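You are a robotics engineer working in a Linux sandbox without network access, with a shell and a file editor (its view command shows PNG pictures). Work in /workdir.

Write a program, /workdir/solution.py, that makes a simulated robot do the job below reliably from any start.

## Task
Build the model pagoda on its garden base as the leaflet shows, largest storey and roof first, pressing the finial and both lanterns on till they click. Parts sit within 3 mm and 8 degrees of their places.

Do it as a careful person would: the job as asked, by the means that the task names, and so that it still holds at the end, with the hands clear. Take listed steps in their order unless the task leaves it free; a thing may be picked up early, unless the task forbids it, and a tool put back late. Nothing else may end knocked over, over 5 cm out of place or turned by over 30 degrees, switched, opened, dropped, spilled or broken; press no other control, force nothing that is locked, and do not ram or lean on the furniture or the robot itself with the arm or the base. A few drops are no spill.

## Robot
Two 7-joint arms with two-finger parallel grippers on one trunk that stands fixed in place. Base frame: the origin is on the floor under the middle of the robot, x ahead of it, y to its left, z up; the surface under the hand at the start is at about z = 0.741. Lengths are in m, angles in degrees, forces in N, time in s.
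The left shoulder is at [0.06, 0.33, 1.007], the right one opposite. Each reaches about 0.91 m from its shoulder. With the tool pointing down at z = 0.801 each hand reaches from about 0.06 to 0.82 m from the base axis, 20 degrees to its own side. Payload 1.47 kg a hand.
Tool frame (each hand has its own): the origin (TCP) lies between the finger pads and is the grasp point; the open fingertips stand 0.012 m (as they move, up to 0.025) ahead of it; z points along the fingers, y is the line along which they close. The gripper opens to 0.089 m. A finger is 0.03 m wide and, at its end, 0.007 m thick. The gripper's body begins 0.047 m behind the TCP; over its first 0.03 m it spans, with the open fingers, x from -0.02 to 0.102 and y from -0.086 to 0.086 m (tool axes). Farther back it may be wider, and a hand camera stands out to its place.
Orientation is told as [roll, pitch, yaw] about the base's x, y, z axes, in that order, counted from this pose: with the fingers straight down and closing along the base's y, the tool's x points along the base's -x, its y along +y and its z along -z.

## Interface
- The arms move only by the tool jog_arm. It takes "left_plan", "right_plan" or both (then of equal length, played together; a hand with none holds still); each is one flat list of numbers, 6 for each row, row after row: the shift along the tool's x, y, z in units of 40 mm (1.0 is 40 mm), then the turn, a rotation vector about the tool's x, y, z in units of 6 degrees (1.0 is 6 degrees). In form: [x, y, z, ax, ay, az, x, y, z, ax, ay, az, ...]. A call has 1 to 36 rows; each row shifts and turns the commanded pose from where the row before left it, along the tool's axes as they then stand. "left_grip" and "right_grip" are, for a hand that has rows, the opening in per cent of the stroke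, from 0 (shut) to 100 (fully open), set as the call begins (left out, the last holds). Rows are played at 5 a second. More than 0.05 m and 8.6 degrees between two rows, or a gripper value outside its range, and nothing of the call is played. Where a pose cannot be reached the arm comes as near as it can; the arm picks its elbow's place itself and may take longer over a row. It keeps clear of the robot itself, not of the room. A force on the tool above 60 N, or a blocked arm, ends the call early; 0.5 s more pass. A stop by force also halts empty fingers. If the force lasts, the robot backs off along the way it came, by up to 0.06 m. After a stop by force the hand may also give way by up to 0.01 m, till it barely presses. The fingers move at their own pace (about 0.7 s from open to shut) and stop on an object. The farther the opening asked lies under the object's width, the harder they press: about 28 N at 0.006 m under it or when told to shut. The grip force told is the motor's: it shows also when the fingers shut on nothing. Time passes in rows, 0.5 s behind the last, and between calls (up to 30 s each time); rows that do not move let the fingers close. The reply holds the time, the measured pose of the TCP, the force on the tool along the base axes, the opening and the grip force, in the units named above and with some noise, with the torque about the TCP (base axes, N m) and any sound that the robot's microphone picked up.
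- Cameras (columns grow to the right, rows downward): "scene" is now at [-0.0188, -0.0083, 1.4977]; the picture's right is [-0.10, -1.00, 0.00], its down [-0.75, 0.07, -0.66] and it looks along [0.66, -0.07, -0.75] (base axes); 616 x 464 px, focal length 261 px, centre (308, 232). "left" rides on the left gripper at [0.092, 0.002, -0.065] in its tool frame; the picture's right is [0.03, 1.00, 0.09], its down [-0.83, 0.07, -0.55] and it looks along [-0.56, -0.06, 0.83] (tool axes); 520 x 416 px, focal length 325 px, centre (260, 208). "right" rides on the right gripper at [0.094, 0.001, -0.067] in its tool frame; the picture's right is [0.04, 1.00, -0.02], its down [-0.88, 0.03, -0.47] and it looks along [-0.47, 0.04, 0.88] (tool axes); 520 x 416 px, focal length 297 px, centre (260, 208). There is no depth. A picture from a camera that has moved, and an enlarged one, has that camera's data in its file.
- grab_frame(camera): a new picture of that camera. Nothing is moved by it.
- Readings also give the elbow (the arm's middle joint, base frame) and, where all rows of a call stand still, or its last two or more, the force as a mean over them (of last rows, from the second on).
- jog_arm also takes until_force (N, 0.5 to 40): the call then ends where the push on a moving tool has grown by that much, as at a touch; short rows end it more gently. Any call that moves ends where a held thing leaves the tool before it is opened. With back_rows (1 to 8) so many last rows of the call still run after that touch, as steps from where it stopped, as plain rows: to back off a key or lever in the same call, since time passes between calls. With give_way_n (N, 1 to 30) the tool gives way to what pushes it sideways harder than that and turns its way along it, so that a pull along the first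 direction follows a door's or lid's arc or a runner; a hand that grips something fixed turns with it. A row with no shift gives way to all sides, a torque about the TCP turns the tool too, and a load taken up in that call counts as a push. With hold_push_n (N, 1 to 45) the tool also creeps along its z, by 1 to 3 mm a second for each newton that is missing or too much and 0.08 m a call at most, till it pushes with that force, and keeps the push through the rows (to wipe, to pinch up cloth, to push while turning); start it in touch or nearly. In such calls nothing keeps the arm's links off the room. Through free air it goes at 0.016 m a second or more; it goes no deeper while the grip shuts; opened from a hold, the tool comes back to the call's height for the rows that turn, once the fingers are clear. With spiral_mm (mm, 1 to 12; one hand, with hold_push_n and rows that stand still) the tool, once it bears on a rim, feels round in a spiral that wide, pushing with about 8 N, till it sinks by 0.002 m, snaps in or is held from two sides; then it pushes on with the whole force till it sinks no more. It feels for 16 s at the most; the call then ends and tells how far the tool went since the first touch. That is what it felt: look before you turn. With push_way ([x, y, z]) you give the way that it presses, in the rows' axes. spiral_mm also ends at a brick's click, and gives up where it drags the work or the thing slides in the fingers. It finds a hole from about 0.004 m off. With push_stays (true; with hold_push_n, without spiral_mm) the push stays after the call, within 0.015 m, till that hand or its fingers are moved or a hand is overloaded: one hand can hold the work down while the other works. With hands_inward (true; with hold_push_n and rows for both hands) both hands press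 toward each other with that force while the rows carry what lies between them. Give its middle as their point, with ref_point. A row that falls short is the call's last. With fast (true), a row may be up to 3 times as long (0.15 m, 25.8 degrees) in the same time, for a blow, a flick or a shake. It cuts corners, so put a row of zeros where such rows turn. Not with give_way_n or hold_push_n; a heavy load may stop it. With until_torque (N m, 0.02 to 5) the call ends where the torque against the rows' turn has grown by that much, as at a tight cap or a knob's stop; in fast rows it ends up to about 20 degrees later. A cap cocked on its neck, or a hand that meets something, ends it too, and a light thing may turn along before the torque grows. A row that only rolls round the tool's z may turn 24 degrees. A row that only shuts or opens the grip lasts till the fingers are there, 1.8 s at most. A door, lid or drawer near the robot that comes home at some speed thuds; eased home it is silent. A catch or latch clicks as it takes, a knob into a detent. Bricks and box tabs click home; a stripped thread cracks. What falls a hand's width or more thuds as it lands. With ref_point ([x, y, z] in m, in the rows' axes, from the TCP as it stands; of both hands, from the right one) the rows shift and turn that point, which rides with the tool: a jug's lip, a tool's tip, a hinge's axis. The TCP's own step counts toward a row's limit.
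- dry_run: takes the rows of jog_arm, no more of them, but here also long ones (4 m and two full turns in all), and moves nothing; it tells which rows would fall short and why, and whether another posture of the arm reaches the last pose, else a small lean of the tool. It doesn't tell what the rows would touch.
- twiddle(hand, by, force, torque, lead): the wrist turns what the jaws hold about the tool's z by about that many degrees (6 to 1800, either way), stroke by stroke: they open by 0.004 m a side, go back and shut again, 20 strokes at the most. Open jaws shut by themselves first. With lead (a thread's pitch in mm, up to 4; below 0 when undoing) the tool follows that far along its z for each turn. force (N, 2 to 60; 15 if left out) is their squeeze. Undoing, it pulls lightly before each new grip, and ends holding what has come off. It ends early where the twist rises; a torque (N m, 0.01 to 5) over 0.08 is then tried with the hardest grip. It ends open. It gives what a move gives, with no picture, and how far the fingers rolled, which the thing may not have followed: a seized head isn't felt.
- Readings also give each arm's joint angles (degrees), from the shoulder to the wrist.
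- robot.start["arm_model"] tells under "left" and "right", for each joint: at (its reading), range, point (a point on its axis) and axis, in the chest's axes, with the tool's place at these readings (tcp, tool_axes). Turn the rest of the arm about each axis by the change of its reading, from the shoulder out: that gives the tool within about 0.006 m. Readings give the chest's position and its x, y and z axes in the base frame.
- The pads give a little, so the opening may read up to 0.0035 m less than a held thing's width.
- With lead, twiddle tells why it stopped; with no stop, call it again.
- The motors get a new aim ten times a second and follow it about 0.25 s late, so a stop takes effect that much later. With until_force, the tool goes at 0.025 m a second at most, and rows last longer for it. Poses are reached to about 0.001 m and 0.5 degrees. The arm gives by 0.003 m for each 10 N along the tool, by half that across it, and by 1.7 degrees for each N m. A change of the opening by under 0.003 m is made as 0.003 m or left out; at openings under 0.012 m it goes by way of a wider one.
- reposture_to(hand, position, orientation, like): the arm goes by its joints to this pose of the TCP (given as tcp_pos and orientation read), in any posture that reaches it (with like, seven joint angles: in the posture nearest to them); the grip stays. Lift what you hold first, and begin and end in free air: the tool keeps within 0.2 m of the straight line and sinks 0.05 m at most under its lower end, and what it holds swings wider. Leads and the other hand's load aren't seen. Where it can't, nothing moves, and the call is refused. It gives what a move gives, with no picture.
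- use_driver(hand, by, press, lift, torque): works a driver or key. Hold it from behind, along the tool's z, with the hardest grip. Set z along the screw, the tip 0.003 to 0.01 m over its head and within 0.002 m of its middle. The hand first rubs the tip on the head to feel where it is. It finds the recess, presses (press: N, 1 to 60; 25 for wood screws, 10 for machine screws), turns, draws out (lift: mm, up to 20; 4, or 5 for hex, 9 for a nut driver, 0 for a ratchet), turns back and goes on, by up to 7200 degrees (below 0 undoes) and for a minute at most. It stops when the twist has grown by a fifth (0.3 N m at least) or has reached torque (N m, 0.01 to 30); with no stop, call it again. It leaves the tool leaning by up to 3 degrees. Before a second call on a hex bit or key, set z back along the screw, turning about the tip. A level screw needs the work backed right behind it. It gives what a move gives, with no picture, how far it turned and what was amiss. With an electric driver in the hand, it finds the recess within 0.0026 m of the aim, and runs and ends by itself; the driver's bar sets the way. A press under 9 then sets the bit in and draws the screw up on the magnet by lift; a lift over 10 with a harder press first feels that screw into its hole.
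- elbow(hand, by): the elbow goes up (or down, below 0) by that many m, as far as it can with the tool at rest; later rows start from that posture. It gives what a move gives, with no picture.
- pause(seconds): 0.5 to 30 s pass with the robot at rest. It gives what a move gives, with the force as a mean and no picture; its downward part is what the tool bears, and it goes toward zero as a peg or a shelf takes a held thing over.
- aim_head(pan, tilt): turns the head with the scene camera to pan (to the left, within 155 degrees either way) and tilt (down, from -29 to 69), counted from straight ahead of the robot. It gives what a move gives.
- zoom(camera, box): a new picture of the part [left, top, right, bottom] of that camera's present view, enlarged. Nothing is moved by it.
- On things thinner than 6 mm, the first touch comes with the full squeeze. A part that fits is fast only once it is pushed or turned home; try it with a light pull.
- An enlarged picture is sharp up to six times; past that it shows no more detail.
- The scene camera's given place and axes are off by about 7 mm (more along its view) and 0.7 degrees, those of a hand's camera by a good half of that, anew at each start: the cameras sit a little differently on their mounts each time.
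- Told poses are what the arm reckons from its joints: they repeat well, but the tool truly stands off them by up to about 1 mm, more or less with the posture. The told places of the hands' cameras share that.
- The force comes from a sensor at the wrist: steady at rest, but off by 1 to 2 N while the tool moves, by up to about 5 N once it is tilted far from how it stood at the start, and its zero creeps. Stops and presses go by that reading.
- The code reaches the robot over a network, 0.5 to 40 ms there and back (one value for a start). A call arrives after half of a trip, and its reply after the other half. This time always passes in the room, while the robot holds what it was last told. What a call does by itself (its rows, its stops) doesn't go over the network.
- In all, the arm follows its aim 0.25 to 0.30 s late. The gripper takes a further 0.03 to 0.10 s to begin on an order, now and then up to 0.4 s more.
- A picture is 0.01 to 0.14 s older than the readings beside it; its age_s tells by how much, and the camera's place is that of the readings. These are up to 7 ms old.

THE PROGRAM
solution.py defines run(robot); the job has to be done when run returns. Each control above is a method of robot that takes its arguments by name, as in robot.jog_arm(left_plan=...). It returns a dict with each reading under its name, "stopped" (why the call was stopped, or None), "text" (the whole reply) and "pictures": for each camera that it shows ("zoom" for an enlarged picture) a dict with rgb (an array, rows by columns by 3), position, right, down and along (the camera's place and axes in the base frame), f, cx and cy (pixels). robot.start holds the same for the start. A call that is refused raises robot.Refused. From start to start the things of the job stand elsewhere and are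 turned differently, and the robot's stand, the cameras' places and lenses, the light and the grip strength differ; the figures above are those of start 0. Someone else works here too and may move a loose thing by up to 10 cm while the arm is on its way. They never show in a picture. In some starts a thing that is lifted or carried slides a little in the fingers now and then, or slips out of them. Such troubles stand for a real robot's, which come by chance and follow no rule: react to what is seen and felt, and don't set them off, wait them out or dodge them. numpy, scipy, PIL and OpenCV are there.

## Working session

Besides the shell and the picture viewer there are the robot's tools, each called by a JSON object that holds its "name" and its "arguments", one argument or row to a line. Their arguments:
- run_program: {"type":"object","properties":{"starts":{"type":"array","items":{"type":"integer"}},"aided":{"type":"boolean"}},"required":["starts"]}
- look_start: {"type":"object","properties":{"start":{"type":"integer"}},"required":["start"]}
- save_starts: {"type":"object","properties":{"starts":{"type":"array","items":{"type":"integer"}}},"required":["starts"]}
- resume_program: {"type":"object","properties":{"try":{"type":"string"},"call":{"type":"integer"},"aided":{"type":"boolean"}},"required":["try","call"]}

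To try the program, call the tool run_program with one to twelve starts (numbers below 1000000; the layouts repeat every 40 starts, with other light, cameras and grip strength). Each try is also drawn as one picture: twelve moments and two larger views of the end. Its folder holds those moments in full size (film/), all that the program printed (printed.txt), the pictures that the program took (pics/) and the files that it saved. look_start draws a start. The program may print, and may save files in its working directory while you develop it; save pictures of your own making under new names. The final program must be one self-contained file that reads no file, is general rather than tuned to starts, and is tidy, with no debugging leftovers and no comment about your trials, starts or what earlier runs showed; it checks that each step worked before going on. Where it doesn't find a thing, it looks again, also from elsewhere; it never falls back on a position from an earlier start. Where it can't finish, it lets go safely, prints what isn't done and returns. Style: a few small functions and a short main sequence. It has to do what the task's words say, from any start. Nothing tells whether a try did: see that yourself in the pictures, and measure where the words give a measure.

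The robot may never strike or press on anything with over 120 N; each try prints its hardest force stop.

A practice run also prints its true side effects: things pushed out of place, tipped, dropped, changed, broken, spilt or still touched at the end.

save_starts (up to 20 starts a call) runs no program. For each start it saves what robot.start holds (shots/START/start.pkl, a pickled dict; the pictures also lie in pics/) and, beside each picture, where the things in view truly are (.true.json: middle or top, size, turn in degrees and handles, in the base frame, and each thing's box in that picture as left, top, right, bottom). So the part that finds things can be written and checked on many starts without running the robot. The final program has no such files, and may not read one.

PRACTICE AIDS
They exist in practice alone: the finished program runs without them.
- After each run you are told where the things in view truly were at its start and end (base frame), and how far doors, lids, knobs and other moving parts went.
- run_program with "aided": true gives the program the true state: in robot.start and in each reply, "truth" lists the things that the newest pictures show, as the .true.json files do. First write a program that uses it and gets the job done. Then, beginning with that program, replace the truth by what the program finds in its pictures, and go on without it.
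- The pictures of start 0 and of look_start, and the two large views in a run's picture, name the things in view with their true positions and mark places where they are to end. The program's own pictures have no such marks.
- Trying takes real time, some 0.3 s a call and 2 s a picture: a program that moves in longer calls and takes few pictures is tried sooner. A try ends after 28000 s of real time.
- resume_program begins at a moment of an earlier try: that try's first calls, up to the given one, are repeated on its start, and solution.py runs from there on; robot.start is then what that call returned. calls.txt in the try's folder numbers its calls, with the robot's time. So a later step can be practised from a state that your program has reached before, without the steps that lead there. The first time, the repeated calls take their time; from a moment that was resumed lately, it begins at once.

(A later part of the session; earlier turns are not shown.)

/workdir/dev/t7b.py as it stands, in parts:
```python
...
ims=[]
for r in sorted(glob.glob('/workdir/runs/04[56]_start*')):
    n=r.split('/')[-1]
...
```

View /workdir/pics/mis050.png

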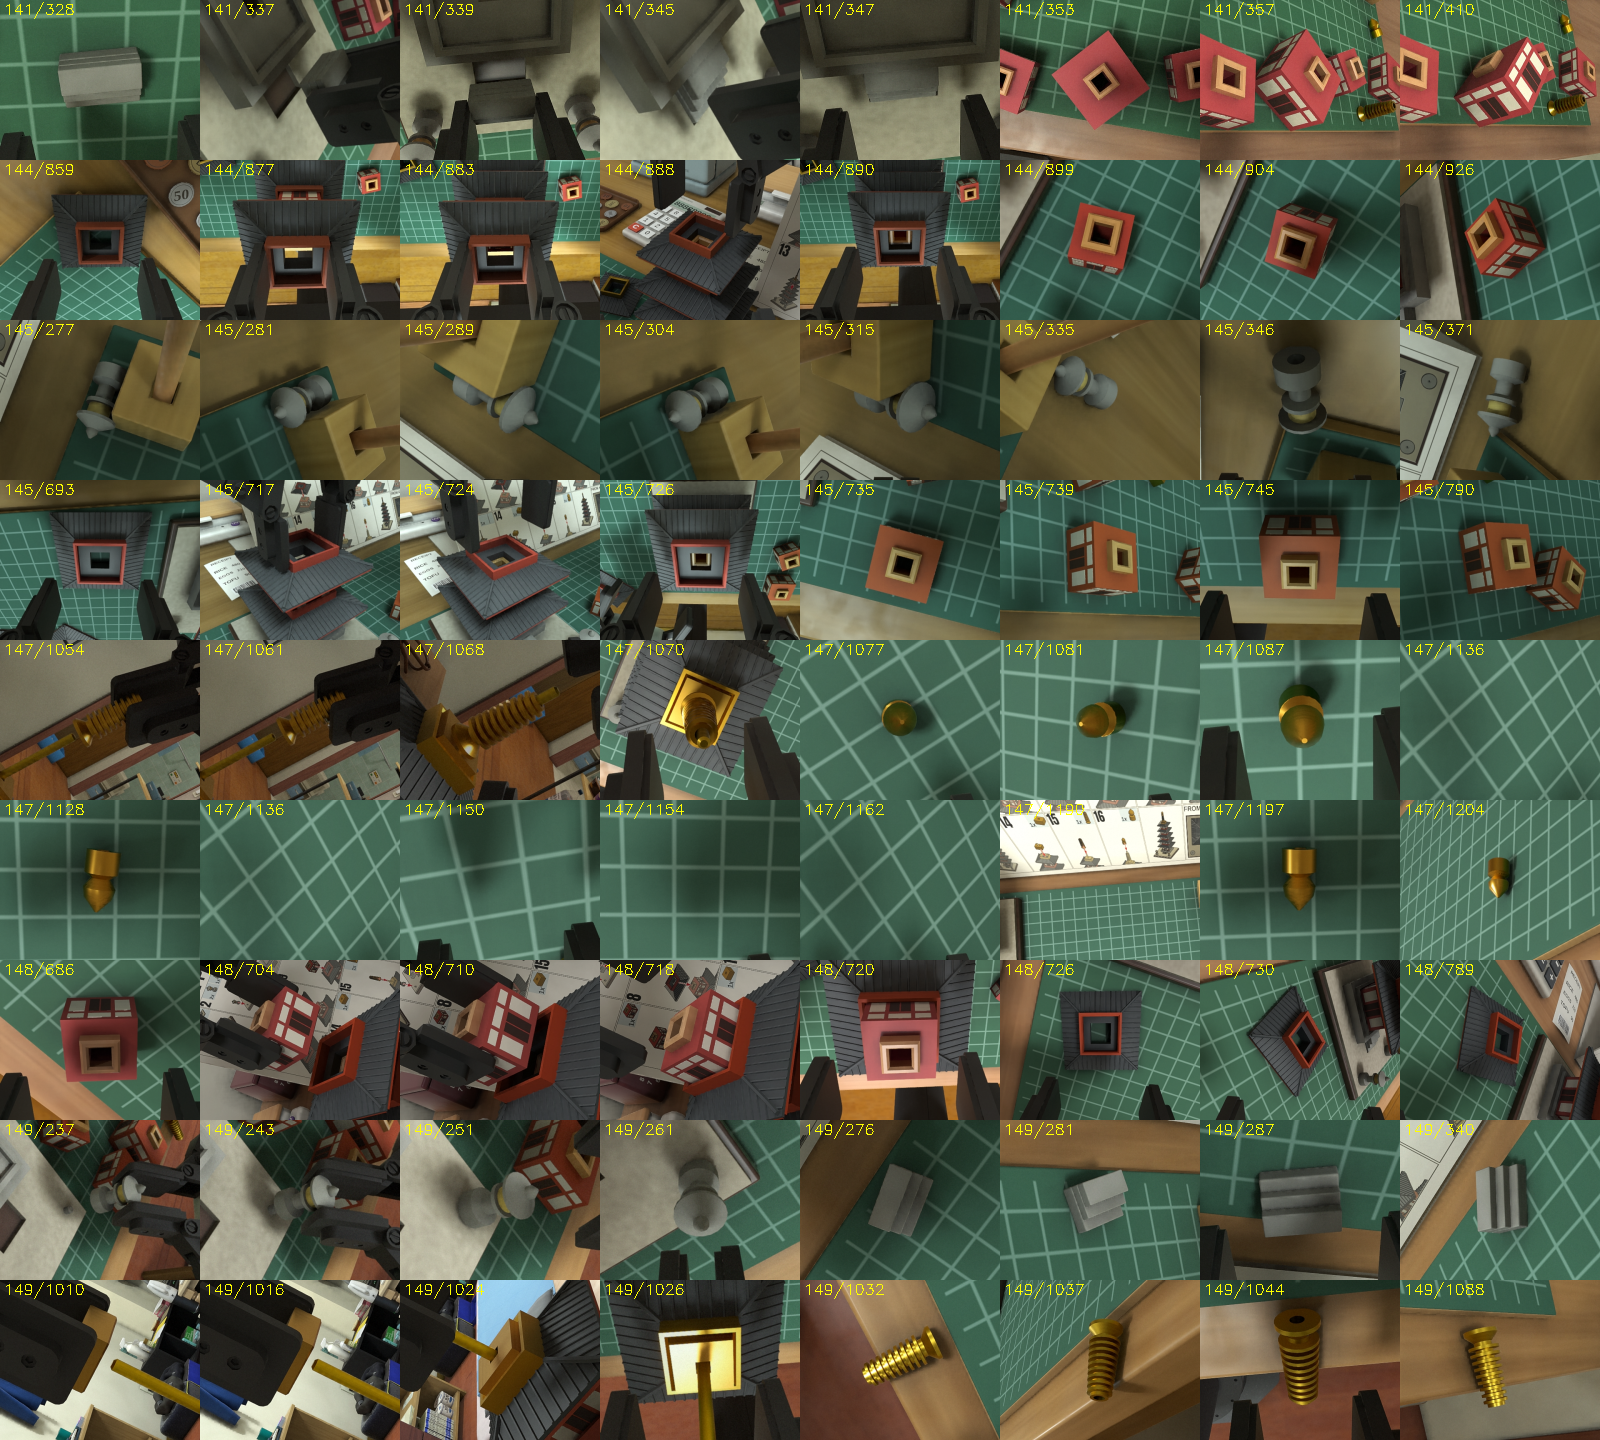

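{"name": "run_program", "arguments": {
  "starts": [152,153,154,155,156,157,158,159,160,161,162,163]
}}

```text
start 152: the program ran to its end; ended at 1889 s after 1274 calls; force stops 0; side effects: none; picture: runs/051_start152/film.png
truly, at the start (base frame, m): pagoda storey middle [0.467, -0.289, 0.769], turned 102.0 degrees; pagoda roof middle [0.627, 0.152, 0.76], turned 77.0 degrees; pagoda storey middle [0.488, -0.222, 0.766], turned 98.0 degrees; pagoda roof middle [0.517, 0.241, 0.76], turned -56.0 degrees; pagoda storey middle [0.468, -0.461, 0.766], turned 116.0 degrees; pagoda roof middle [0.614, 0.036, 0.76], turned 0.0 degrees; pagoda storey middle [0.469, -0.375, 0.766], turned -135.0 degrees; pagoda roof middle [0.509, 0.104, 0.76], turned 20.0 degrees; pagoda storey middle [0.555, -0.192, 0.766], turned 80.0 degrees; pagoda roof middle [0.676, 0.341, 0.758], turned 121.0 degrees; heart pillar middle [0.596, -0.456, 0.882], turned 173.0 degrees; spire block middle [0.519, -0.275, 0.756], turned -144.0 degrees; ringed spire middle [0.638, -0.209, 0.769], turned 155.0 degrees; stone stair middle [0.642, -0.468, 0.757], turned 52.0 degrees; spire finial middle [0.56, -0.498, 0.756], turned -119.0 degrees; stone lantern middle [0.615, -0.325, 0.769], turned 71.0 degrees
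truly, at the end (base frame, m): pagoda roof middle [0.594, -0.092, 0.817], turned 86.0 degrees; pagoda roof middle [0.593, -0.092, 0.855], turned -4.0 degrees; pagoda roof middle [0.593, -0.093, 0.892], turned -94.0 degrees; pagoda storey middle [0.593, -0.093, 0.909], turned -94.0 degrees; pagoda roof middle [0.593, -0.093, 0.929], turned -4.0 degrees; pagoda storey middle [0.592, -0.093, 0.946], turned 176.0 degrees; pagoda roof middle [0.592, -0.093, 0.966], turned -95.0 degrees; heart pillar middle [0.593, -0.092, 0.895], turned -139.0 degrees; spire block middle [0.592, -0.093, 0.974], turned -96.0 degrees; ringed spire middle [0.592, -0.094, 0.999], turned 140.0 degrees; stone stair middle [0.547, -0.088, 0.766], turned -94.0 degrees; spire finial middle [0.592, -0.094, 1.032], turned -68.0 degrees; stone lantern middle [0.516, -0.037, 0.782], turned 88.0 degrees; stone lantern middle [0.509, -0.133, 0.782], turned 78.0 degrees; wind-up radio crank middle [0.655, 0.487, 0.841], turned to -0.0 degrees (shut 0.0, open 360.0); washers drawer middle [0.498, -0.79, 1.086], slid to 0.0 (shut 0.0, open 0.095)
truly, parts that move: calculator clear button slides from 0 (shut) to 2 (open) mm: -0 at the start, -0 to -0 on the way, -0 at the end; wind-up radio crank turns from 0 (shut) to 360 (open) degrees: -0 at the start, -0 to -0 on the way, -0 at the end; washers drawer slides from 0 (shut) to 95 (open) mm: 0 at the start, 0 to 0 on the way, 0 at the end; cells drawer slides from 0 (shut) to 95 (open) mm: 0 at the start, 0 to 0 on the way, 0 at the end; calculator plus button slides from 0 (shut) to 2 (open) mm: -0 at the start, -0 to -0 on the way, -0 at the end; spares drawer slides from 0 (shut) to 95 (open) mm: 0 at the start, 0 to 0 on the way, 0 at the end; calculator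 zero button slides from 0 (shut) to 2 (open) mm: -0 at the start, -0 to -0 on the way, -0 at the end; calculator equals button slides from 0 (shut) to 2 (open) mm: -0 at the start, -0 to -0 on the way, -0 at the end

start 153: the program crashed; ended at 2127 s after 1836 calls; force stops 0; side effects: pg pillar is still touched; picture: runs/051_start153/film.png
truly, at the start (base frame, m): pagoda storey middle [0.543, -0.163, 0.775], turned 114.0 degrees; pagoda roof middle [0.616, 0.294, 0.766], turned 106.0 degrees; pagoda storey middle [0.553, -0.337, 0.771], turned 111.0 degrees; pagoda roof middle [0.493, 0.346, 0.766], turned 7.0 degrees; pagoda storey middle [0.52, -0.084, 0.771], turned 68.0 degrees; pagoda roof middle [0.639, 0.18, 0.766], turned -172.0 degrees; pagoda storey middle [0.554, -0.249, 0.771], turned 3.0 degrees; pagoda roof middle [0.507, 0.226, 0.766], turned -54.0 degrees; pagoda storey middle [0.618, -0.093, 0.771], turned -155.0 degrees; pagoda roof middle [0.629, 0.436, 0.766], turned -16.0 degrees; heart pillar middle [0.705, -0.323, 0.884], turned -150.0 degrees; spire block middle [0.6, -0.163, 0.761], turned -171.0 degrees; ringed spire middle [0.719, -0.181, 0.774], turned -103.0 degrees; stone stair middle [0.64, -0.338, 0.762], turned 10.0 degrees; spire finial middle [0.717, -0.286, 0.762], turned -78.0 degrees; stone lantern middle [0.673, -0.157, 0.774], turned -49.0 degrees
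truly, at the end (base frame, m): pagoda storey middle [0.63, 0.048, 0.799], turned 96.0 degrees; pagoda roof middle [0.63, 0.048, 0.821], turned 96.0 degrees; pagoda roof middle [0.631, 0.048, 0.858], turned 7.0 degrees; pagoda storey middle [0.63, 0.048, 0.874], turned 97.0 degrees; pagoda roof middle [0.63, 0.047, 0.894], turned -173.0 degrees; pagoda storey middle [0.63, 0.047, 0.91], turned 7.0 degrees; pagoda roof middle [0.63, 0.047, 0.93], turned 7.0 degrees; pagoda storey middle [0.63, 0.048, 0.947], turned -83.0 degrees; pagoda roof middle [0.631, 0.048, 0.966], turned 7.0 degrees; heart pillar middle [0.63, 0.047, 1.124], turned -99.0 degrees; spire block middle [0.6, -0.163, 0.761], turned -171.0 degrees; ringed spire middle [0.719, -0.181, 0.774], turned -103.0 degrees; stone stair middle [0.584, 0.043, 0.772], turned -84.0 degrees; spire finial middle [0.717, -0.286, 0.762], turned -78.0 degrees; stone lantern middle [0.546, 0.085, 0.787], turned -20.0 degrees; stone lantern middle [0.556, -0.007, 0.787], turned -117.0 degrees
ine 1510, in vantage
    return arm.travel(pose)
           ~~~~~~~~~~^^^^^^
  File "solution.py", line 957, in travel
    (self.carry if self.load else self.reposture)(pose, posture)
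    ~~~~~~~~~~~~~~~~~~~~~~~~~~~~~~~~~~~~~~~~~~~~~^^^^^^^^^^^^^^^
  File "solution.py", line 980, in reposture
    return self.reposture(pose, posture)
           ~~~~~~~~~~~~~~^^^^^^^^^^^^^^^
  File "solution.py", line 980, in reposture
    return self.reposture(pose, posture)
           ~~~~~~~~~~~~~~^^^^^^^^^^^^^^^
  File "solution.py", line 980, in reposture
    return self.reposture(pose, posture)
           ~~~~~~~~~~~~~~^^^^^^^^^^^^^^^
  [Previous line repeated 974 more times]
  File "solution.py", line 979, in reposture
    self.reposture(path[len(path) // 2], postures[len(path) // 2])
    ~~~~~~~~~~~~~~^^^^^^^^^^^^^^^^^^^^^^^^^^^^^^^^^^^^^^^^^^^^^^^^
  File "solution.py", line 983, in reposture
    stopped = self.rig.call("reposture_to", hand=self.hand, position=pose[:3, 3].tolist(),
              ~~~~~~~~~~~~~^^^^^^^^^^^^^^^^^^^^^^^^^^^^^^^^^^^^^^^^^^^^^^^^^^^^^^^^^^^^^^^
                            orientation=angles.tolist(), like=posture.tolist())["stopped"]
                            ^^^^^^^^^^^^^^^^^^^^^^^^^^^^^^^^^^^^^^^^^^^^^^^^^^^
  File "solution.py", line 766, in call
    reply = getattr(self.robot, control)(**arguments)
    ~~~~~~~~~^^^^^^^^^^^^^^^^^^^^^^^^^^^^^^^^^^^^^^^^^^^^^^^^^^^^^^^^^^^^^^^^^^^^^^^^^^^^^^^^^^^^
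    for chunk in iterable:
                 ^^^^^^^^
    yield from _iterencode_dict(o, _current_indent_level)
    yield from chunks
    yield from chunks
    yield buf + _floatstr(value)
                ~~~~~~~~~^^^^^^^
RecursionError: maximum recursion depth exceeded

start 154: the program ran to its end; ended at 1770 s after 1287 calls; force stops 0; side effects: none; picture: runs/051_start154/film.png
truly, at the start (base frame, m): pagoda storey middle [0.605, -0.109, 0.769], turned 36.0 degrees; pagoda roof middle [0.544, 0.431, 0.759], turned 97.0 degrees; pagoda storey middle [0.602, -0.265, 0.765], turned -24.0 degrees; pagoda roof middle [0.678, 0.256, 0.759], turned 88.0 degrees; pagoda storey middle [0.576, -0.024, 0.765], turned 0.0 degrees; pagoda roof middle [0.663, 0.384, 0.759], turned 155.0 degrees; pagoda storey middle [0.589, -0.183, 0.765], turned -136.0 degrees; pagoda roof middle [0.557, 0.314, 0.759], turned 94.0 degrees; pagoda storey middle [0.676, -0.014, 0.765], turned -115.0 degrees; pagoda roof middle [0.67, 0.496, 0.759], turned 154.0 degrees; heart pillar middle [0.761, -0.273, 0.883], turned -128.0 degrees; spire block middle [0.683, -0.077, 0.755], turned -121.0 degrees; ringed spire middle [0.769, 0.149, 0.761], turned -80.0 degrees; stone stair middle [0.601, -0.318, 0.756], turned 176.0 degrees; spire finial middle [0.721, -0.228, 0.756], turned 56.0 degrees; stone lantern middle [0.729, -0.086, 0.768], turned 101.0 degrees
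truly, at the end (base frame, m): pagoda roof middle [0.684, 0.116, 0.818], turned 96.0 degrees; pagoda roof middle [0.685, 0.116, 0.856], turned 96.0 degrees; pagoda roof middle [0.685, 0.115, 0.894], turned -174.0 degrees; pagoda storey middle [0.685, 0.115, 0.911], turned -84.0 degrees; pagoda roof middle [0.685, 0.115, 0.932], turned 96.0 degrees; pagoda storey middle [0.684, 0.115, 0.949], turned -84.0 degrees; pagoda roof middle [0.685, 0.115, 0.969], turned -174.0 degrees; spire block middle [0.685, 0.115, 0.977], turned -85.0 degrees; ringed spire middle [0.685, 0.116, 1.002], turned -95.0 degrees; stone stair middle [0.637, 0.111, 0.766], turned -84.0 degrees; spire finial middle [0.685, 0.116, 1.036], turned -138.0 degrees; stone lantern middle [0.597, 0.157, 0.782], turned 108.0 degrees; washers drawer middle [0.711, -0.589, 1.085], slid to 0.0 (shut 0.0, open 0.095); cells drawer middle [0.711, -0.589, 1.144], slid to 0.0 (shut 0.0, open 0.095); spares drawer middle [0.711, -0.589, 1.026], slid to 0.0 (shut 0.0, open 0.095)
truly, parts that move: washers drawer slides from 0 (shut) to 95 (open) mm: 0 at the start, 0 to 0 on the way, 0 at the end; right pencil drawer slides from 0 (shut) to 300 (open) mm: 0 at the start, 0 to 0 on the way, 0 at the end; cells drawer slides from 0 (shut) to 95 (open) mm: 0 at the start, 0 to 0 on the way, 0 at the end; spares drawer slides from 0 (shut) to 95 (open) mm: 0 at the start, 0 to 0 on the way, 0 at the end

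start 155: the program ran to its end; ended at 1533 s after 1143 calls; force stops 0; side effects: none; picture: runs/051_start155/film.png
truly, at the start (base frame, m): pagoda storey middle [0.547, -0.186, 0.757], turned 81.0 degrees; pagoda roof middle [0.718, 0.243, 0.748], turned 85.0 degrees; pagoda storey middle [0.544, -0.338, 0.753], turned -33.0 degrees; pagoda roof middle [0.608, 0.324, 0.748], turned 84.0 degrees; pagoda storey middle [0.544, -0.113, 0.753], turned 92.0 degrees; pagoda roof middle [0.719, 0.132, 0.748], turned -7.0 degrees; pagoda storey middle [0.557, -0.283, 0.753], turned -131.0 degrees; pagoda roof middle [0.759, 0.387, 0.748], turned 38.0 degrees; pagoda storey middle [0.623, -0.104, 0.753], turned 98.0 degrees; pagoda roof middle [0.588, 0.193, 0.748], turned -83.0 degrees; heart pillar middle [0.685, -0.382, 0.866], turned -73.0 degrees; spire block middle [0.619, -0.186, 0.744], turned -167.0 degrees; ringed spire middle [0.675, -0.441, 0.749], turned 67.0 degrees; stone stair middle [0.716, -0.164, 0.744], turned 78.0 degrees; spire finial middle [0.697, -0.354, 0.744], turned 97.0 degrees; stone lantern middle [0.69, -0.197, 0.756], turned -178.0 degrees
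truly, at the end (base frame, m): pagoda roof middle [0.682, -0.005, 0.803], turned 85.0 degrees; pagoda roof middle [0.682, -0.005, 0.839], turned 85.0 degrees; pagoda roof middle [0.683, -0.006, 0.875], turned -5.0 degrees; pagoda roof middle [0.683, -0.005, 0.911], turned -5.0 degrees; pagoda storey middle [0.683, -0.005, 0.928], turned 85.0 degrees; pagoda roof middle [0.683, -0.005, 0.947], turned -95.0 degrees; spire block middle [0.683, -0.005, 0.954], turned 176.0 degrees; ringed spire middle [0.683, -0.005, 0.978], turned 118.0 degrees; stone stair middle [0.636, -0.001, 0.754], turned -95.0 degrees; spire finial middle [0.683, -0.005, 1.011], turned -128.0 degrees; stone lantern middle [0.607, 0.048, 0.769], turned -154.0 degrees; stone lantern middle [0.599, -0.044, 0.769], turned 169.0 degrees; cells drawer middle [0.579, -0.703, 1.133], slid to 0.0 (shut 0.0, open 0.095); folded glasses middle [0.556, -0.544, 0.751], turned 30.0 degrees
truly, parts that move: cells drawer slides from 0 (shut) to 95 (open) mm: 0 at the start, 0 to 0 on the way, 0 at the end; left pencil drawer slides from 0 (shut) to 300 (open) mm: 0 at the start, 0 to 0 on the way, 0 at the end; calculator clear button slides from 0 (shut) to 2 (open) mm: -0 at the start, -0 to -0 on the way, -0 at the end; right pencil drawer slides from 0 (shut) to 300 (open) mm: 0 at the start, 0 to 0 on the way, 0 at the end; wind-up radio crank turns from 0 (shut) to 360 (open) degrees: -0 at the start, -0 to -0 on the way, -0 at the end; calculator zero button slides from 0 (shut) to 2 (open) mm: -0 at the start, -0 to -0 on the way, -0 at the end

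start 156: the program ran to its end; ended at 2194 s after 1475 calls; force stops 0; side effects: pg storey5 was dropped, not set down; picture: runs/051_start156/film.png
truly, at the start (base frame, m): pagoda storey middle [0.607, -0.364, 0.773], turned -18.0 degrees; pagoda roof middle [0.688, 0.259, 0.764], turned 93.0 degrees; pagoda storey middle [0.564, -0.212, 0.77], turned -45.0 degrees; pagoda roof middle [0.558, 0.322, 0.764], turned 5.0 degrees; pagoda storey middle [0.556, -0.118, 0.77], turned 167.0 degrees; pagoda roof middle [0.694, 0.136, 0.764], turned -97.0 degrees; pagoda storey middle [0.564, -0.285, 0.77], turned -64.0 degrees; pagoda roof middle [0.567, 0.179, 0.764], turned 158.0 degrees; pagoda storey middle [0.618, -0.125, 0.77], turned -75.0 degrees; pagoda roof middle [0.695, 0.419, 0.764], turned -127.0 degrees; heart pillar middle [0.716, -0.417, 0.888], turned -59.0 degrees; spire block middle [0.646, -0.186, 0.76], turned 73.0 degrees; ringed spire middle [0.767, -0.405, 0.773], turned -1.0 degrees; stone stair middle [0.702, -0.104, 0.761], turned 14.0 degrees; spire finial middle [0.681, -0.358, 0.76], turned 29.0 degrees; stone lantern middle [0.741, -0.212, 0.763], turned 85.0 degrees
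truly, at the end (base frame, m): pagoda storey middle [0.678, 0.001, 0.799], turned 2.0 degrees; pagoda roof middle [0.679, 0.001, 0.822], turned 92.0 degrees; pagoda roof middle [0.68, 0.002, 0.86], turned 2.0 degrees; pagoda storey middle [0.68, 0.002, 0.878], turned -178.0 degrees; pagoda roof middle [0.68, 0.002, 0.898], turned -88.0 degrees; pagoda storey middle [0.681, 0.001, 0.916], turned -88.0 degrees; pagoda roof middle [0.656, -0.07, 0.793], turned -178.0 degrees; pagoda storey middle [0.779, 0.026, 0.762], turned -92.0 degrees; pagoda roof middle [0.695, 0.419, 0.764], turned -127.0 degrees; heart pillar middle [0.716, -0.417, 0.888], turned -59.0 degrees; spire block middle [0.646, -0.186, 0.76], turned 73.0 degrees; ringed spire middle [0.767, -0.405, 0.773], turned -1.0 degrees; stone stair middle [0.63, -0.002, 0.77], turned -88.0 degrees; stone lantern middle [0.594, 0.046, 0.787], turned -173.0 degrees; stone lantern middle [0.598, -0.051, 0.787], turned 99.0 degrees; bunch of keys middle [0.55, 0.528, 0.749], turned -14.0 degrees
truly, parts that move: right pencil drawer slides from 0 (shut) to 300 (open) mm: 0 at the start, 0 to 0 on the way, 0 at the end; calculator equals button slides from 0 (shut) to 2 (open) mm: -0 at the start, -0 to -0 on the way, -0 at the end; left pencil drawer slides from 0 (shut) to 300 (open) mm: 0 at the start, 0 to 0 on the way, 0 at the end; calculator clear button slides from 0 (shut) to 2 (open) mm: -0 at the start, -0 to -0 on the way, -0 at the end; calculator plus button slides from 0 (shut) to 2 (open) mm: -0 at the start, -0 to -0 on the way, -0 at the end; wind-up radio crank turns from 0 (shut) to 360 (open) degrees: -0 at the start, -0 to -0 on the way, -0 at the end; calculator zero button slides from 0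 (shut) to 2 (open) mm: -0 at the start, -0 to -0 on the way, -0 at the end; washers drawer slides from 0 (shut) to 95 (open) mm: 0 at the start, 0 to 0 on the way, 0 at the end
Stopped, because there is no room to grip the roof 4. Not done: roof 4, storey 5, roof 5, pillar, spire block, ringed spire, finial.

start 157: the program ran to its end; ended at 1942 s after 1420 calls; force stops 0; side effects: none; picture: runs/051_start157/film.png
truly, at the start (base frame, m): pagoda storey middle [0.536, -0.424, 0.761], turned -5.0 degrees; pagoda roof middle [0.696, 0.214, 0.751], turned -102.0 degrees; pagoda storey middle [0.533, -0.28, 0.757], turned 117.0 degrees; pagoda roof middle [0.584, 0.278, 0.751], turned 89.0 degrees; pagoda storey middle [0.539, -0.184, 0.757], turned -43.0 degrees; pagoda roof middle [0.561, 0.138, 0.751], turned -91.0 degrees; pagoda storey middle [0.516, -0.345, 0.757], turned -91.0 degrees; pagoda roof middle [0.698, 0.09, 0.751], turned 77.0 degrees; pagoda storey middle [0.669, -0.198, 0.757], turned 97.0 degrees; pagoda roof middle [0.723, 0.329, 0.751], turned 11.0 degrees; spire block middle [0.636, -0.249, 0.747], turned -111.0 degrees; ringed spire middle [0.644, -0.381, 0.761], turned 110.0 degrees; stone stair middle [0.721, -0.339, 0.748], turned 161.0 degrees; spire finial middle [0.703, -0.513, 0.74], turned -83.0 degrees; stone lantern middle [0.719, -0.292, 0.75], turned 37.0 degrees; stone lantern middle [0.678, -0.408, 0.751], turned 99.0 degrees
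truly, at the end (base frame, m): pagoda roof middle [0.671, -0.059, 0.811], turned -93.0 degrees; pagoda roof middle [0.671, -0.059, 0.849], turned 87.0 degrees; pagoda roof middle [0.672, -0.06, 0.888], turned -93.0 degrees; pagoda roof middle [0.671, -0.06, 0.926], turned 87.0 degrees; pagoda storey middle [0.671, -0.06, 0.944], turned 178.0 degrees; pagoda roof middle [0.671, -0.06, 0.965], turned -2.0 degrees; spire block middle [0.671, -0.06, 0.972], turned -93.0 degrees; ringed spire middle [0.671, -0.06, 0.998], turned 140.0 degrees; stone stair middle [0.621, -0.057, 0.758], turned -93.0 degrees; spire finial middle [0.671, -0.06, 1.033], turned 89.0 degrees; stone lantern middle [0.583, -0.105, 0.774], turned -128.0 degrees; stone lantern middle [0.588, -0.006, 0.774], turned -37.0 degrees; spares drawer middle [0.589, -0.761, 1.017], slid to 0.0 (shut 0.0, open 0.095); wind-up radio crank middle [0.703, 0.485, 0.832], turned to -0.0 degrees (shut 0.0, open 360.0)
truly, parts that move: spares drawer slides from 0 (shut) to 95 (open) mm: 0 at the start, 0 to 0 on the way, 0 at the end; wind-up radio crank turns from 0 (shut) to 360 (open) degrees: -0 at the start, -0 to -0 on the way, -0 at the end; right pencil drawer slides from 0 (shut) to 300 (open) mm: 0 at the start, 0 to 0 on the way, 0 at the end; calculator clear button slides from 0 (shut) to 2 (open) mm: -0 at the start, -0 to -0 on the way, -0 at the end; calculator zero button slides from 0 (shut) to 2 (open) mm: -0 at the start, -0 to -0 on the way, -0 at the end; calculator plus button slides from 0 (shut) to 2 (open) mm: -0 at the start, -0 to -0 on the way, -0 at the end; calculator equals button slides from 0 (shut) to 2 (open) mm: -0 at the start, -0 to -0 on the way, -0 at the end; left pencil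 drawer slides from 0 (shut) to 300 (open) mm: 0 at the start, 0 to 0 on the way, 0 at the end

start 158: the program ran to its end; ended at 1780 s after 1352 calls; force stops 0; side effects: none; picture: runs/051_start158/film.png
truly, at the start (base frame, m): pagoda storey middle [0.499, -0.217, 0.766], turned 30.0 degrees; pagoda roof middle [0.489, 0.313, 0.757], turned 94.0 degrees; pagoda storey middle [0.498, -0.121, 0.762], turned 90.0 degrees; pagoda roof middle [0.487, 0.19, 0.757], turned -84.0 degrees; pagoda storey middle [0.569, -0.363, 0.762], turned -150.0 degrees; pagoda roof middle [0.606, 0.243, 0.757], turned -165.0 degrees; pagoda storey middle [0.487, -0.286, 0.762], turned 1.0 degrees; pagoda roof middle [0.611, 0.142, 0.757], turned 114.0 degrees; pagoda storey middle [0.566, -0.136, 0.762], turned -29.0 degrees; pagoda roof middle [0.63, 0.406, 0.757], turned -48.0 degrees; heart pillar middle [0.664, -0.376, 0.877], turned -34.0 degrees; spire block middle [0.59, -0.177, 0.752], turned -29.0 degrees; ringed spire middle [0.429, -0.1, 0.746], turned -83.0 degrees; stone stair middle [0.64, -0.105, 0.753], turned 51.0 degrees; spire finial middle [0.628, -0.398, 0.753], turned -118.0 degrees; stone lantern middle [0.637, -0.205, 0.765], turned -34.0 degrees
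truly, at the end (base frame, m): pagoda storey middle [0.603, 0.004, 0.79], turned 4.0 degrees; pagoda roof middle [0.604, 0.004, 0.813], turned 94.0 degrees; pagoda storey middle [0.604, 0.005, 0.83], turned 94.0 degrees; pagoda roof middle [0.603, 0.005, 0.85], turned -86.0 degrees; pagoda storey middle [0.603, 0.005, 0.867], turned -176.0 degrees; pagoda roof middle [0.603, 0.004, 0.886], turned -176.0 degrees; pagoda storey middle [0.603, 0.004, 0.903], turned 4.0 degrees; pagoda roof middle [0.603, 0.004, 0.923], turned 94.0 degrees; pagoda storey middle [0.604, 0.004, 0.94], turned 4.0 degrees; pagoda roof middle [0.604, 0.003, 0.96], turned -86.0 degrees; heart pillar middle [0.698, 0.03, 0.744], turned -179.0 degrees; spire block middle [0.59, -0.177, 0.752], turned -29.0 degrees; ringed spire middle [0.429, -0.1, 0.746], turned -83.0 degrees; stone stair middle [0.557, 0.002, 0.763], turned -86.0 degrees; stone lantern middle [0.52, 0.046, 0.778], turned -10.0 degrees; stone lantern middle [0.527, -0.048, 0.778], turned -121.0 degrees
truly, parts that move: calculator clear button slides from 0 (shut) to 2 (open) mm: -0 at the start, -0 to -0 on the way, -0 at the end; calculator zero button slides from 0 (shut) to 2 (open) mm: -0 at the start, -0 to -0 on the way, -0 at the end; calculator equals button slides from 0 (shut) to 2 (open) mm: -0 at the start, -0 to -0 on the way, -0 at the end; calculator one button slides from 0 (shut) to 2 (open) mm: -0 at the start, -0 to -0 on the way, -0 at the end
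Stopped, because there is no room to grip the pillar. Not done: pillar, spire block, ringed spire, finial.

start 159: the program ran to its end; ended at 1389 s after 1078 calls; force stops 0; side effects: none; picture: runs/051_start159/film.png
truly, at the start (base frame, m): pagoda storey middle [0.458, -0.223, 0.762], turned -146.0 degrees; pagoda roof middle [0.523, 0.324, 0.753], turned 90.0 degrees; pagoda storey middle [0.446, -0.111, 0.759], turned -97.0 degrees; pagoda roof middle [0.621, 0.126, 0.753], turned 77.0 degrees; pagoda storey middle [0.423, -0.356, 0.759], turned 104.0 degrees; pagoda roof middle [0.631, 0.241, 0.753], turned -105.0 degrees; pagoda storey middle [0.428, -0.289, 0.759], turned 68.0 degrees; pagoda roof middle [0.683, 0.36, 0.753], turned 86.0 degrees; pagoda storey middle [0.553, -0.121, 0.759], turned 88.0 degrees; pagoda roof middle [0.515, 0.203, 0.753], turned -27.0 degrees; heart pillar middle [0.583, -0.416, 0.879], turned 43.0 degrees; spire block middle [0.548, -0.206, 0.748], turned 134.0 degrees; ringed spire middle [0.412, -0.417, 0.762], turned 176.0 degrees; stone stair middle [0.593, -0.17, 0.749], turned 72.0 degrees; spire finial middle [0.543, -0.343, 0.749], turned 42.0 degrees; stone lantern middle [0.622, -0.232, 0.762], turned -125.0 degrees
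truly, at the end (base frame, m): pagoda roof middle [0.591, -0.012, 0.813], turned 83.0 degrees; pagoda roof middle [0.59, -0.011, 0.851], turned 83.0 degrees; pagoda roof middle [0.59, -0.011, 0.89], turned -97.0 degrees; pagoda roof middle [0.59, -0.011, 0.928], turned 83.0 degrees; pagoda storey middle [0.591, -0.011, 0.946], turned 173.0 degrees; pagoda roof middle [0.59, -0.012, 0.967], turned -7.0 degrees; spire block middle [0.591, -0.011, 0.975], turned 174.0 degrees; ringed spire middle [0.591, -0.011, 1.0], turned -179.0 degrees; stone stair middle [0.542, -0.006, 0.759], turned -96.0 degrees; spire finial middle [0.59, -0.011, 1.035], turned -147.0 degrees; stone lantern middle [0.512, 0.048, 0.776], turned -77.0 degrees; stone lantern middle [0.501, -0.051, 0.776], turned -3.0 degrees; cells drawer middle [0.466, -0.706, 1.137], slid to -0.0 (shut 0.0, open 0.095); washers drawer middle [0.466, -0.706, 1.078], slid to 0.0 (shut 0.0, open 0.095); spares drawer middle [0.466, -0.706, 1.019], slid to 0.0 (shut 0.0, open 0.095); folded glasses middle [0.482, -0.524, 0.755], turned 22.0 degrees
truly, parts that move: cells drawer slides from 0 (shut) to 95 (open) mm: -0 at the start, -0 to -0 on the way, -0 at the end; calculator equals button slides from 0 (shut) to 2 (open) mm: -0 at the start, -0 to -0 on the way, -0 at the end; calculator zero button slides from 0 (shut) to 2 (open) mm: -0 at the start, -0 to -0 on the way, -0 at the end; calculator clear button slides from 0 (shut) to 2 (open) mm: -0 at the start, -0 to -0 on the way, -0 at the end; wind-up radio crank turns from 0 (shut) to 360 (open) degrees: -0 at the start, -0 to -0 on the way, -0 at the end; fuses drawer slides from 0 (shut) to 95 (open) mm: 0 at the start, 0 to 0 on the way, 0 at the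 end; washers drawer slides from 0 (shut) to 95 (open) mm: 0 at the start, 0 to 0 on the way, 0 at the end; spares drawer slides from 0 (shut) to 95 (open) mm: 0 at the start, 0 to 0 on the way, 0 at the end

start 160: the program ran to its end; ended at 1652 s after 1238 calls; force stops 0; side effects: none; picture: runs/051_start160/film.png
truly, at the start (base frame, m): pagoda storey middle [0.498, -0.298, 0.768], turned -157.0 degrees; pagoda roof middle [0.626, 0.167, 0.759], turned -92.0 degrees; pagoda storey middle [0.518, -0.208, 0.764], turned -113.0 degrees; pagoda roof middle [0.493, 0.228, 0.759], turned -138.0 degrees; pagoda storey middle [0.495, -0.496, 0.764], turned -69.0 degrees; pagoda roof middle [0.623, 0.055, 0.759], turned -3.0 degrees; pagoda storey middle [0.532, -0.354, 0.764], turned 94.0 degrees; pagoda roof middle [0.645, 0.291, 0.759], turned -1.0 degrees; pagoda storey middle [0.587, -0.233, 0.764], turned 33.0 degrees; pagoda roof middle [0.497, 0.105, 0.759], turned 92.0 degrees; heart pillar middle [0.645, -0.481, 0.88], turned -116.0 degrees; spire block middle [0.562, -0.281, 0.754], turned 86.0 degrees; ringed spire middle [0.564, -0.495, 0.768], turned -72.0 degrees; stone stair middle [0.642, -0.191, 0.755], turned -154.0 degrees; spire finial middle [0.665, -0.561, 0.747], turned 98.0 degrees; stone lantern middle [0.643, -0.305, 0.767], turned -148.0 degrees
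truly, at the end (base frame, m): pagoda roof middle [0.613, -0.093, 0.816], turned -91.0 degrees; pagoda roof middle [0.612, -0.092, 0.853], turned 179.0 degrees; pagoda roof middle [0.612, -0.093, 0.89], turned -1.0 degrees; pagoda roof middle [0.612, -0.093, 0.927], turned -1.0 degrees; pagoda storey middle [0.612, -0.093, 0.945], turned -1.0 degrees; pagoda roof middle [0.612, -0.092, 0.965], turned 89.0 degrees; spire block middle [0.612, -0.093, 0.972], turned 90.0 degrees; ringed spire middle [0.612, -0.093, 0.997], turned -39.0 degrees; stone stair middle [0.566, -0.092, 0.765], turned -91.0 degrees; spire finial middle [0.612, -0.093, 1.031], turned 95.0 degrees; stone lantern middle [0.532, -0.044, 0.781], turned -131.0 degrees; stone lantern middle [0.531, -0.14, 0.781], turned -94.0 degrees; wind-up radio crank middle [0.629, 0.485, 0.84], turned to -0.0 degrees (shut 0.0, open 360.0); bunch of keys middle [0.532, 0.489, 0.744], turned -27.0 degrees; wind-up radio middle [0.631, 0.517, 0.783], turned -92.0 degrees
truly, parts that move: top desk drawer slides from 0 (shut) to 364 (open) mm: -0 at the start, -0 to -0 on the way, -0 at the end; calculator clear button slides from 0 (shut) to 2 (open) mm: -0 at the start, -0 to -0 on the way, -0 at the end; calculator zero button slides from 0 (shut) to 2 (open) mm: -0 at the start, -0 to -0 on the way, -0 at the end; wind-up radio crank turns from 0 (shut) to 360 (open) degrees: -0 at the start, -0 to -0 on the way, -0 at the end; spares drawer slides from 0 (shut) to 95 (open) mm: 0 at the start, 0 to 0 on the way, 0 at the end; wind-up radio mode switch slides from 0 (shut) to 16 (open) mm: 0 at the start, 0 to 0 on the way, 0 at the end; calculator plus button slides from 0 (shut) to 2 (open) mm: -0 at the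 start, -0 to -0 on the way, -0 at the end; calculator equals button slides from 0 (shut) to 2 (open) mm: -0 at the start, -0 to -0 on the way, -0 at the end

start 161: the program ran to its end; ended at 1813 s after 1397 calls; force stops 0; side effects: none; picture: runs/051_start161/film.png
truly, at the start (base frame, m): pagoda storey middle [0.537, -0.189, 0.76], turned -14.0 degrees; pagoda roof middle [0.605, 0.286, 0.751], turned -174.0 degrees; pagoda storey middle [0.51, -0.099, 0.757], turned 17.0 degrees; pagoda roof middle [0.488, 0.304, 0.751], turned -179.0 degrees; pagoda storey middle [0.534, -0.346, 0.757], turned 62.0 degrees; pagoda roof middle [0.615, 0.159, 0.751], turned 89.0 degrees; pagoda storey middle [0.546, -0.257, 0.757], turned -166.0 degrees; pagoda roof middle [0.463, 0.193, 0.751], turned 41.0 degrees; pagoda storey middle [0.581, -0.087, 0.757], turned 9.0 degrees; pagoda roof middle [0.647, 0.469, 0.748], turned 26.0 degrees; heart pillar middle [0.686, -0.352, 0.87], turned 159.0 degrees; spire block middle [0.612, -0.172, 0.747], turned 149.0 degrees; ringed spire middle [0.659, -0.275, 0.76], turned 29.0 degrees; stone stair middle [0.683, -0.121, 0.748], turned -169.0 degrees; spire finial middle [0.688, -0.415, 0.74], turned -112.0 degrees; stone lantern middle [0.662, -0.21, 0.76], turned -36.0 degrees
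truly, at the end (base frame, m): pagoda roof middle [0.618, 0.023, 0.807], turned -175.0 degrees; pagoda roof middle [0.618, 0.024, 0.844], turned -175.0 degrees; pagoda roof middle [0.618, 0.024, 0.88], turned 94.0 degrees; pagoda roof middle [0.619, 0.024, 0.917], turned 94.0 degrees; pagoda storey middle [0.619, 0.025, 0.934], turned 95.0 degrees; pagoda roof middle [0.558, 0.515, 0.744], turned 17.0 degrees; heart pillar middle [0.685, -0.352, 0.87], turned 159.0 degrees; spire block middle [0.612, -0.172, 0.747], turned 149.0 degrees; ringed spire middle [0.659, -0.275, 0.76], turned 29.0 degrees; stone stair middle [0.572, 0.019, 0.758], turned -85.0 degrees; stone lantern middle [0.534, 0.062, 0.773], turned -18.0 degrees; stone lantern middle [0.543, -0.031, 0.773], turned 71.0 degrees; cells drawer middle [0.634, -0.683, 1.137], slid to 0.0 (shut 0.0, open 0.095); wind-up radio crank middle [0.603, 0.611, 0.833], turned to -0.0 degrees (shut 0.0, open 360.0)
truly, parts that move: cells drawer slides from 0 (shut) to 95 (open) mm: 0 at the start, 0 to 0 on the way, 0 at the end; wind-up radio crank turns from 0 (shut) to 360 (open) degrees: -0 at the start, -0 to -0 on the way, -0 at the end
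Stopped, because the roof 5 is not to be found. Not done: roof 5, pillar, spire block, ringed spire, finial.

start 162: the program ran to its end; ended at 1618 s after 1223 calls; force stops 0; side effects: none; picture: runs/051_start162/film.png
truly, at the start (base frame, m): pagoda storey middle [0.591, -0.101, 0.769], turned -170.0 degrees; pagoda roof middle [0.661, 0.378, 0.759], turned 97.0 degrees; pagoda storey middle [0.6, -0.268, 0.765], turned -175.0 degrees; pagoda roof middle [0.526, 0.426, 0.759], turned 146.0 degrees; pagoda storey middle [0.601, -0.016, 0.765], turned 8.0 degrees; pagoda roof middle [0.685, 0.245, 0.759], turned -86.0 degrees; pagoda storey middle [0.619, -0.191, 0.765], turned -75.0 degrees; pagoda roof middle [0.552, 0.282, 0.759], turned 11.0 degrees; pagoda storey middle [0.678, -0.029, 0.765], turned 161.0 degrees; pagoda roof middle [0.683, 0.533, 0.759], turned 86.0 degrees; heart pillar middle [0.766, -0.291, 0.884], turned -29.0 degrees; spire block middle [0.656, -0.108, 0.755], turned -131.0 degrees; ringed spire middle [0.763, -0.23, 0.769], turned -52.0 degrees; stone stair middle [0.675, -0.167, 0.756], turned -26.0 degrees; stone lantern middle [0.76, -0.111, 0.759], turned 158.0 degrees; green craft board middle [0.645, 0.097, 0.76], turned -84.0 degrees
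truly, at the end (base frame, m): pagoda storey middle [0.686, 0.102, 0.794], turned -84.0 degrees; pagoda roof middle [0.686, 0.101, 0.818], turned 96.0 degrees; pagoda storey middle [0.686, 0.102, 0.836], turned -174.0 degrees; pagoda roof middle [0.685, 0.102, 0.856], turned 96.0 degrees; pagoda storey middle [0.685, 0.102, 0.874], turned 96.0 degrees; pagoda roof middle [0.685, 0.102, 0.894], turned -84.0 degrees; pagoda storey middle [0.684, 0.102, 0.912], turned 6.0 degrees; pagoda roof middle [0.684, 0.102, 0.933], turned 6.0 degrees; pagoda storey middle [0.684, 0.102, 0.951], turned -174.0 degrees; pagoda roof middle [0.684, 0.102, 0.971], turned -84.0 degrees; heart pillar middle [0.786, 0.002, 0.746], turned 10.0 degrees; spire block middle [0.656, -0.108, 0.755], turned -131.0 degrees; ringed spire middle [0.763, -0.23, 0.769], turned -52.0 degrees; stone stair middle [0.638, 0.096, 0.766], turned -84.0 degrees; stone lantern middle [0.598, 0.141, 0.782], turned -168.0 degrees; stone lantern middle [0.608, 0.043, 0.782], turned 102.0 degrees
truly, parts that move: washers drawer slides from 0 (shut) to 95 (open) mm: 0 at the start, 0 to 0 on the way, 0 at the end; spares drawer slides from 0 (shut) to 95 (open) mm: 0 at the start, 0 to 0 on the way, 0 at the end; wind-up radio crank turns from 0 (shut) to 360 (open) degrees: -0 at the start, -0 to -0 on the way, -0 at the end; cells drawer slides from 0 (shut) to 95 (open) mm: 0 at the start, 0 to 0 on the way, 0 at the end; calculator zero button slides from 0 (shut) to 2 (open) mm: -0 at the start, -0 to -0 on the way, -0 at the end; calculator equals button slides from 0 (shut) to 2 (open) mm: -0 at the start, -0 to -0 on the way, -0 at the end; right pencil drawer slides from 0 (shut) to 300 (open) mm: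 34.1 at the start, 34.1 to 34.1 on the way, 34.1 at the end; calculator plus button slides from 0 (shut) to 2 (open) mm: -0 at the start, -0 to -0 on the way, -0 at the end
Stopped, because there is no room to grip the pillar. Not done: pillar, spire block, ringed spire, finial.

start 163: the program ran to its end; ended at 1448 s after 1083 calls; force stops 0; side effects: none; picture: runs/051_start163/film.png
truly, at the start (base frame, m): pagoda storey middle [0.508, -0.098, 0.776], turned -3.0 degrees; pagoda roof middle [0.49, 0.447, 0.767], turned 104.0 degrees; pagoda storey middle [0.515, 0.003, 0.773], turned -120.0 degrees; pagoda roof middle [0.618, 0.272, 0.767], turned 106.0 degrees; pagoda storey middle [0.547, -0.254, 0.773], turned -104.0 degrees; pagoda roof middle [0.481, 0.315, 0.767], turned -85.0 degrees; pagoda storey middle [0.536, -0.158, 0.773], turned -156.0 degrees; pagoda roof middle [0.608, 0.394, 0.767], turned -37.0 degrees; pagoda storey middle [0.581, 0.014, 0.773], turned 171.0 degrees; pagoda roof middle [0.579, 0.527, 0.767], turned -44.0 degrees; heart pillar middle [0.69, -0.288, 0.892], turned -36.0 degrees; spire block middle [0.597, -0.055, 0.762], turned -113.0 degrees; ringed spire middle [0.464, 0.063, 0.776], turned 13.0 degrees; stone stair middle [0.653, 0.04, 0.763], turned -170.0 degrees; spire finial middle [0.649, -0.264, 0.763], turned -128.0 degrees; stone lantern middle [0.693, -0.097, 0.766], turned 62.0 degrees
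truly, at the end (base frame, m): pagoda roof middle [0.615, 0.132, 0.826], turned 96.0 degrees; pagoda roof middle [0.615, 0.132, 0.864], turned 96.0 degrees; pagoda roof middle [0.616, 0.132, 0.903], turned -84.0 degrees; pagoda roof middle [0.616, 0.132, 0.941], turned 6.0 degrees; pagoda storey middle [0.616, 0.132, 0.959], turned -84.0 degrees; pagoda roof middle [0.616, 0.132, 0.979], turned -84.0 degrees; spire block middle [0.616, 0.132, 0.986], turned -84.0 degrees; ringed spire middle [0.617, 0.132, 1.012], turned 16.0 degrees; stone stair middle [0.567, 0.127, 0.773], turned -84.0 degrees; spire finial middle [0.617, 0.132, 1.046], turned -153.0 degrees; stone lantern middle [0.537, 0.074, 0.789], turned -122.0 degrees; stone lantern middle [0.526, 0.172, 0.789], turned -168.0 degrees; washers drawer middle [0.643, -0.573, 1.092], slid to 0.0 (shut 0.0, open 0.095); cells drawer middle [0.643, -0.573, 1.151], slid to 0.0 (shut 0.0, open 0.095); spares drawer middle [0.643, -0.573, 1.033], slid to 0.0 (shut 0.0, open 0.095); wind-up radio crank middle [0.562, 0.694, 0.847], turned to -0.0 degrees (shut 0.0, open 360.0)
truly, parts that move: washers drawer slides from 0 (shut) to 95 (open) mm: 0 at the start, 0 to 0 on the way, 0 at the end; cells drawer slides from 0 (shut) to 95 (open) mm: 0 at the start, 0 to 0 on the way, 0 at the end; spares drawer slides from 0 (shut) to 95 (open) mm: 0 at the start, 0 to 0 on the way, 0 at the end; wind-up radio crank turns from 0 (shut) to 360 (open) degrees: -0 at the start, -0 to -0 on the way, -0 at the end; fuses drawer slides from 0 (shut) to 95 (open) mm: 0 at the start, 0 to 0 on the way, 0 at the end
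```

```bash
cd /workdir; cat > seq.py <<'E'
import glob,cv2,numpy as np,os,sys
# seq.py RUN            -> list whole pictures;  seq.py RUN n n n -> montage
d='/workdir/runs/'+sys.argv[1]; num=lambda p:int(os.path.basename(p).split('_')[0])
P=sorted(glob.glob(d+'/pics/*.png'),key=num)
if len(sys.argv)<=3:
    a=int(sys.argv[2]) if len(sys.argv)>2 else 0
    print(' '.join(os.path.basename(p)[:-4].replace('_left','L').replace('_right','R').replace('_scene','S') for p in P if 'zoom' not in p and num(p)>=a))
else:
    W=int(os.environ.get('W',380)); C=int(os.environ.get('C',4)); r=[]
    for n in map(int,sys.argv[2:]):
        im=cv2.resize(cv2.imread([p for p in P if num(p)==n][0]),(W,W*4//5),interpolation=cv2.INTER_AREA); cv2.putText(im,str(n),(3,16),0,.6,(0,255,255),2); r.append(im)
    r+=[r[0]*0]*(-len(r)%C); cv2.imwrite('/workdir/pics/%s.png'%os.environ.get('O','m'),np.vstack([np.hstack(r[i:i+C]) for i in range(0,len(r),C)]))
E
for s in 153 156 158 161 162; do echo == $s; python3 seq.py 051_start$s 800; done; sed -n '845,868p' runs/051_start153/calls.txt | tr '\n' ';'
```

```text
== 153
809R 811L 815R 817L 823R 825L 832L 841L 849L 864R 866L 871R 873L 882R 884L 890R 895R 902R 913L
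== 156
803R 817L 819R 825L 827R 834R 839R 847R 864L 866R 870L 872R 877L 879R 890L 896L 903L 921R 923L 927R 929L 940R 942L 946R 948L 962R 964L 970R 976R 983R 1001L 1003R 1007L 1009R 1013L 1015R 1023L 1025R 1031L 1035L 1041L 1058R 1060L 1064R 1066L 1071R 1073L 1078R 1083R 1090L 1107R 1109L 1113R 1115L 1120R 1122L 1131L 1139L 1146L 1162R 1164L 1169R 1171L 1176R 1178L 1183R 1189R 1196R 1214L 1216R 1220L 1222R 1227L 1229R 1235L 1239L 1245L 1265R 1267L 1271R 1273L 1278R 1280L 1285R 1294R 1301R 1315L 1317R 1321L 1323R 1328L 1330R 1338L 1345L 1350R 1354R 1359L 1366L 1374R 1381R 1389L 1396L 1401S 1409L 1418L 1424L 1433L 1440S 1448L 1454L 1458S 1466L 1472L 1476S 1484L 1490L 1494S 1502L 1508L 1512S 1520L 1526L 1530S
== 158
810R 812L 817R 819L 824R 826L 834R 839R 846L 864R 866L 870R 872L 877R 879L 890L 898L 906L 925R 927L 931R 933L 938R 940L 948R 955R 963R 975L 984L 992R 999R 1008L 1017R 1024R 1033L 1040L 1048R 1055R 1063L 1067L 1072L 1082L 1090R 1097R 1106L 1115R 1122R 1130L 1135L 1139L 1148L 1156R 1163R 1172L 1181R 1188R 1197L 1204L 1212R 1219R 1227L 1236L 1244R 1251R 1260L 1270R 1277R 1285L 1292L 1300R 1307R 1316L 1324L 1329S 1336L 1344L 1349S 1356L 1364L 1369S 1376L 1384L 1389S 1396L 1404L 1409S
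== 161
801L 806R 808L 817L 828L 834L 846L 853L 861R 868R 877L 886L 891L 898L 907R 914R 922L 931L 939R 948R 957L 964L 972R 979R 987L 994L 1002R 1010R 1018L 1027L 1035R 1044R 1052L 1059L 1068R 1075R 1083L 1090L 1098R 1105R 1113L 1123L 1131R 1140R 1148L 1155L 1163R 1170R 1179L 1186L 1194R 1201R 1209L 1218L 1226R 1235R 1244L 1251L 1259R 1266R 1274L 1281L 1289R 1296R 1304L 1313L 1322R 1331R 1339L 1346L 1354R 1361R 1369L 1377L 1385R 1392R 1400L 1409L 1417R 1426R 1434L 1441L 1449R 1456R
== 162
801L 819R 821L 825R 827L 832R 834L 843L 849L 856L 870R 872L 876R 878L 883R 885L 892R 896R 906L 920R 922L 926R 928L 933R 935L 944L 954L 963L 974R 976L 980R 982L 987R 989L 1000R 1014R 1020R 1031L 1038L 1046R 1053R 1062L 1071L 1079R 1086R 1093R 1097R 1103L 1111L 1120R 1127R 1135L 1144L 1152R 1159R 1167L 1172L 1176S 1184L 1191L 1196S 1204L 1211L 1216S 1224L 1231L 1236S 1244L 1251L 1256S 1263L 1270L 1275S
845 1144.5 s reposture_to;846 1145.5 s pause;847 1145.5 s grab_frame;848 1145.5 s zoom;849 1151.1 s jog_arm;850 1152.5 s jog_arm;851 1155.3 s jog_arm;852 1161.3 s jog_arm;853 1162.5 s reposture_to;854 1163.8 s jog_arm;855 1166.8 s reposture_to;856 1167.9 s pause;857 1167.9 s grab_frame;858 1167.9 s zoom;859 1169.7 s reposture_to;860 1171.9 s reposture_to;861 1173.4 s reposture_to;862 1175.3 s reposture_to;863 1176.3 s reposture_to;864 1177.3 s reposture_to;865 1178.3 s reposture_to;866 1179.3 s reposture_to;867 1180.3 s reposture_to;868 1181.2 s reposture_to;
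```

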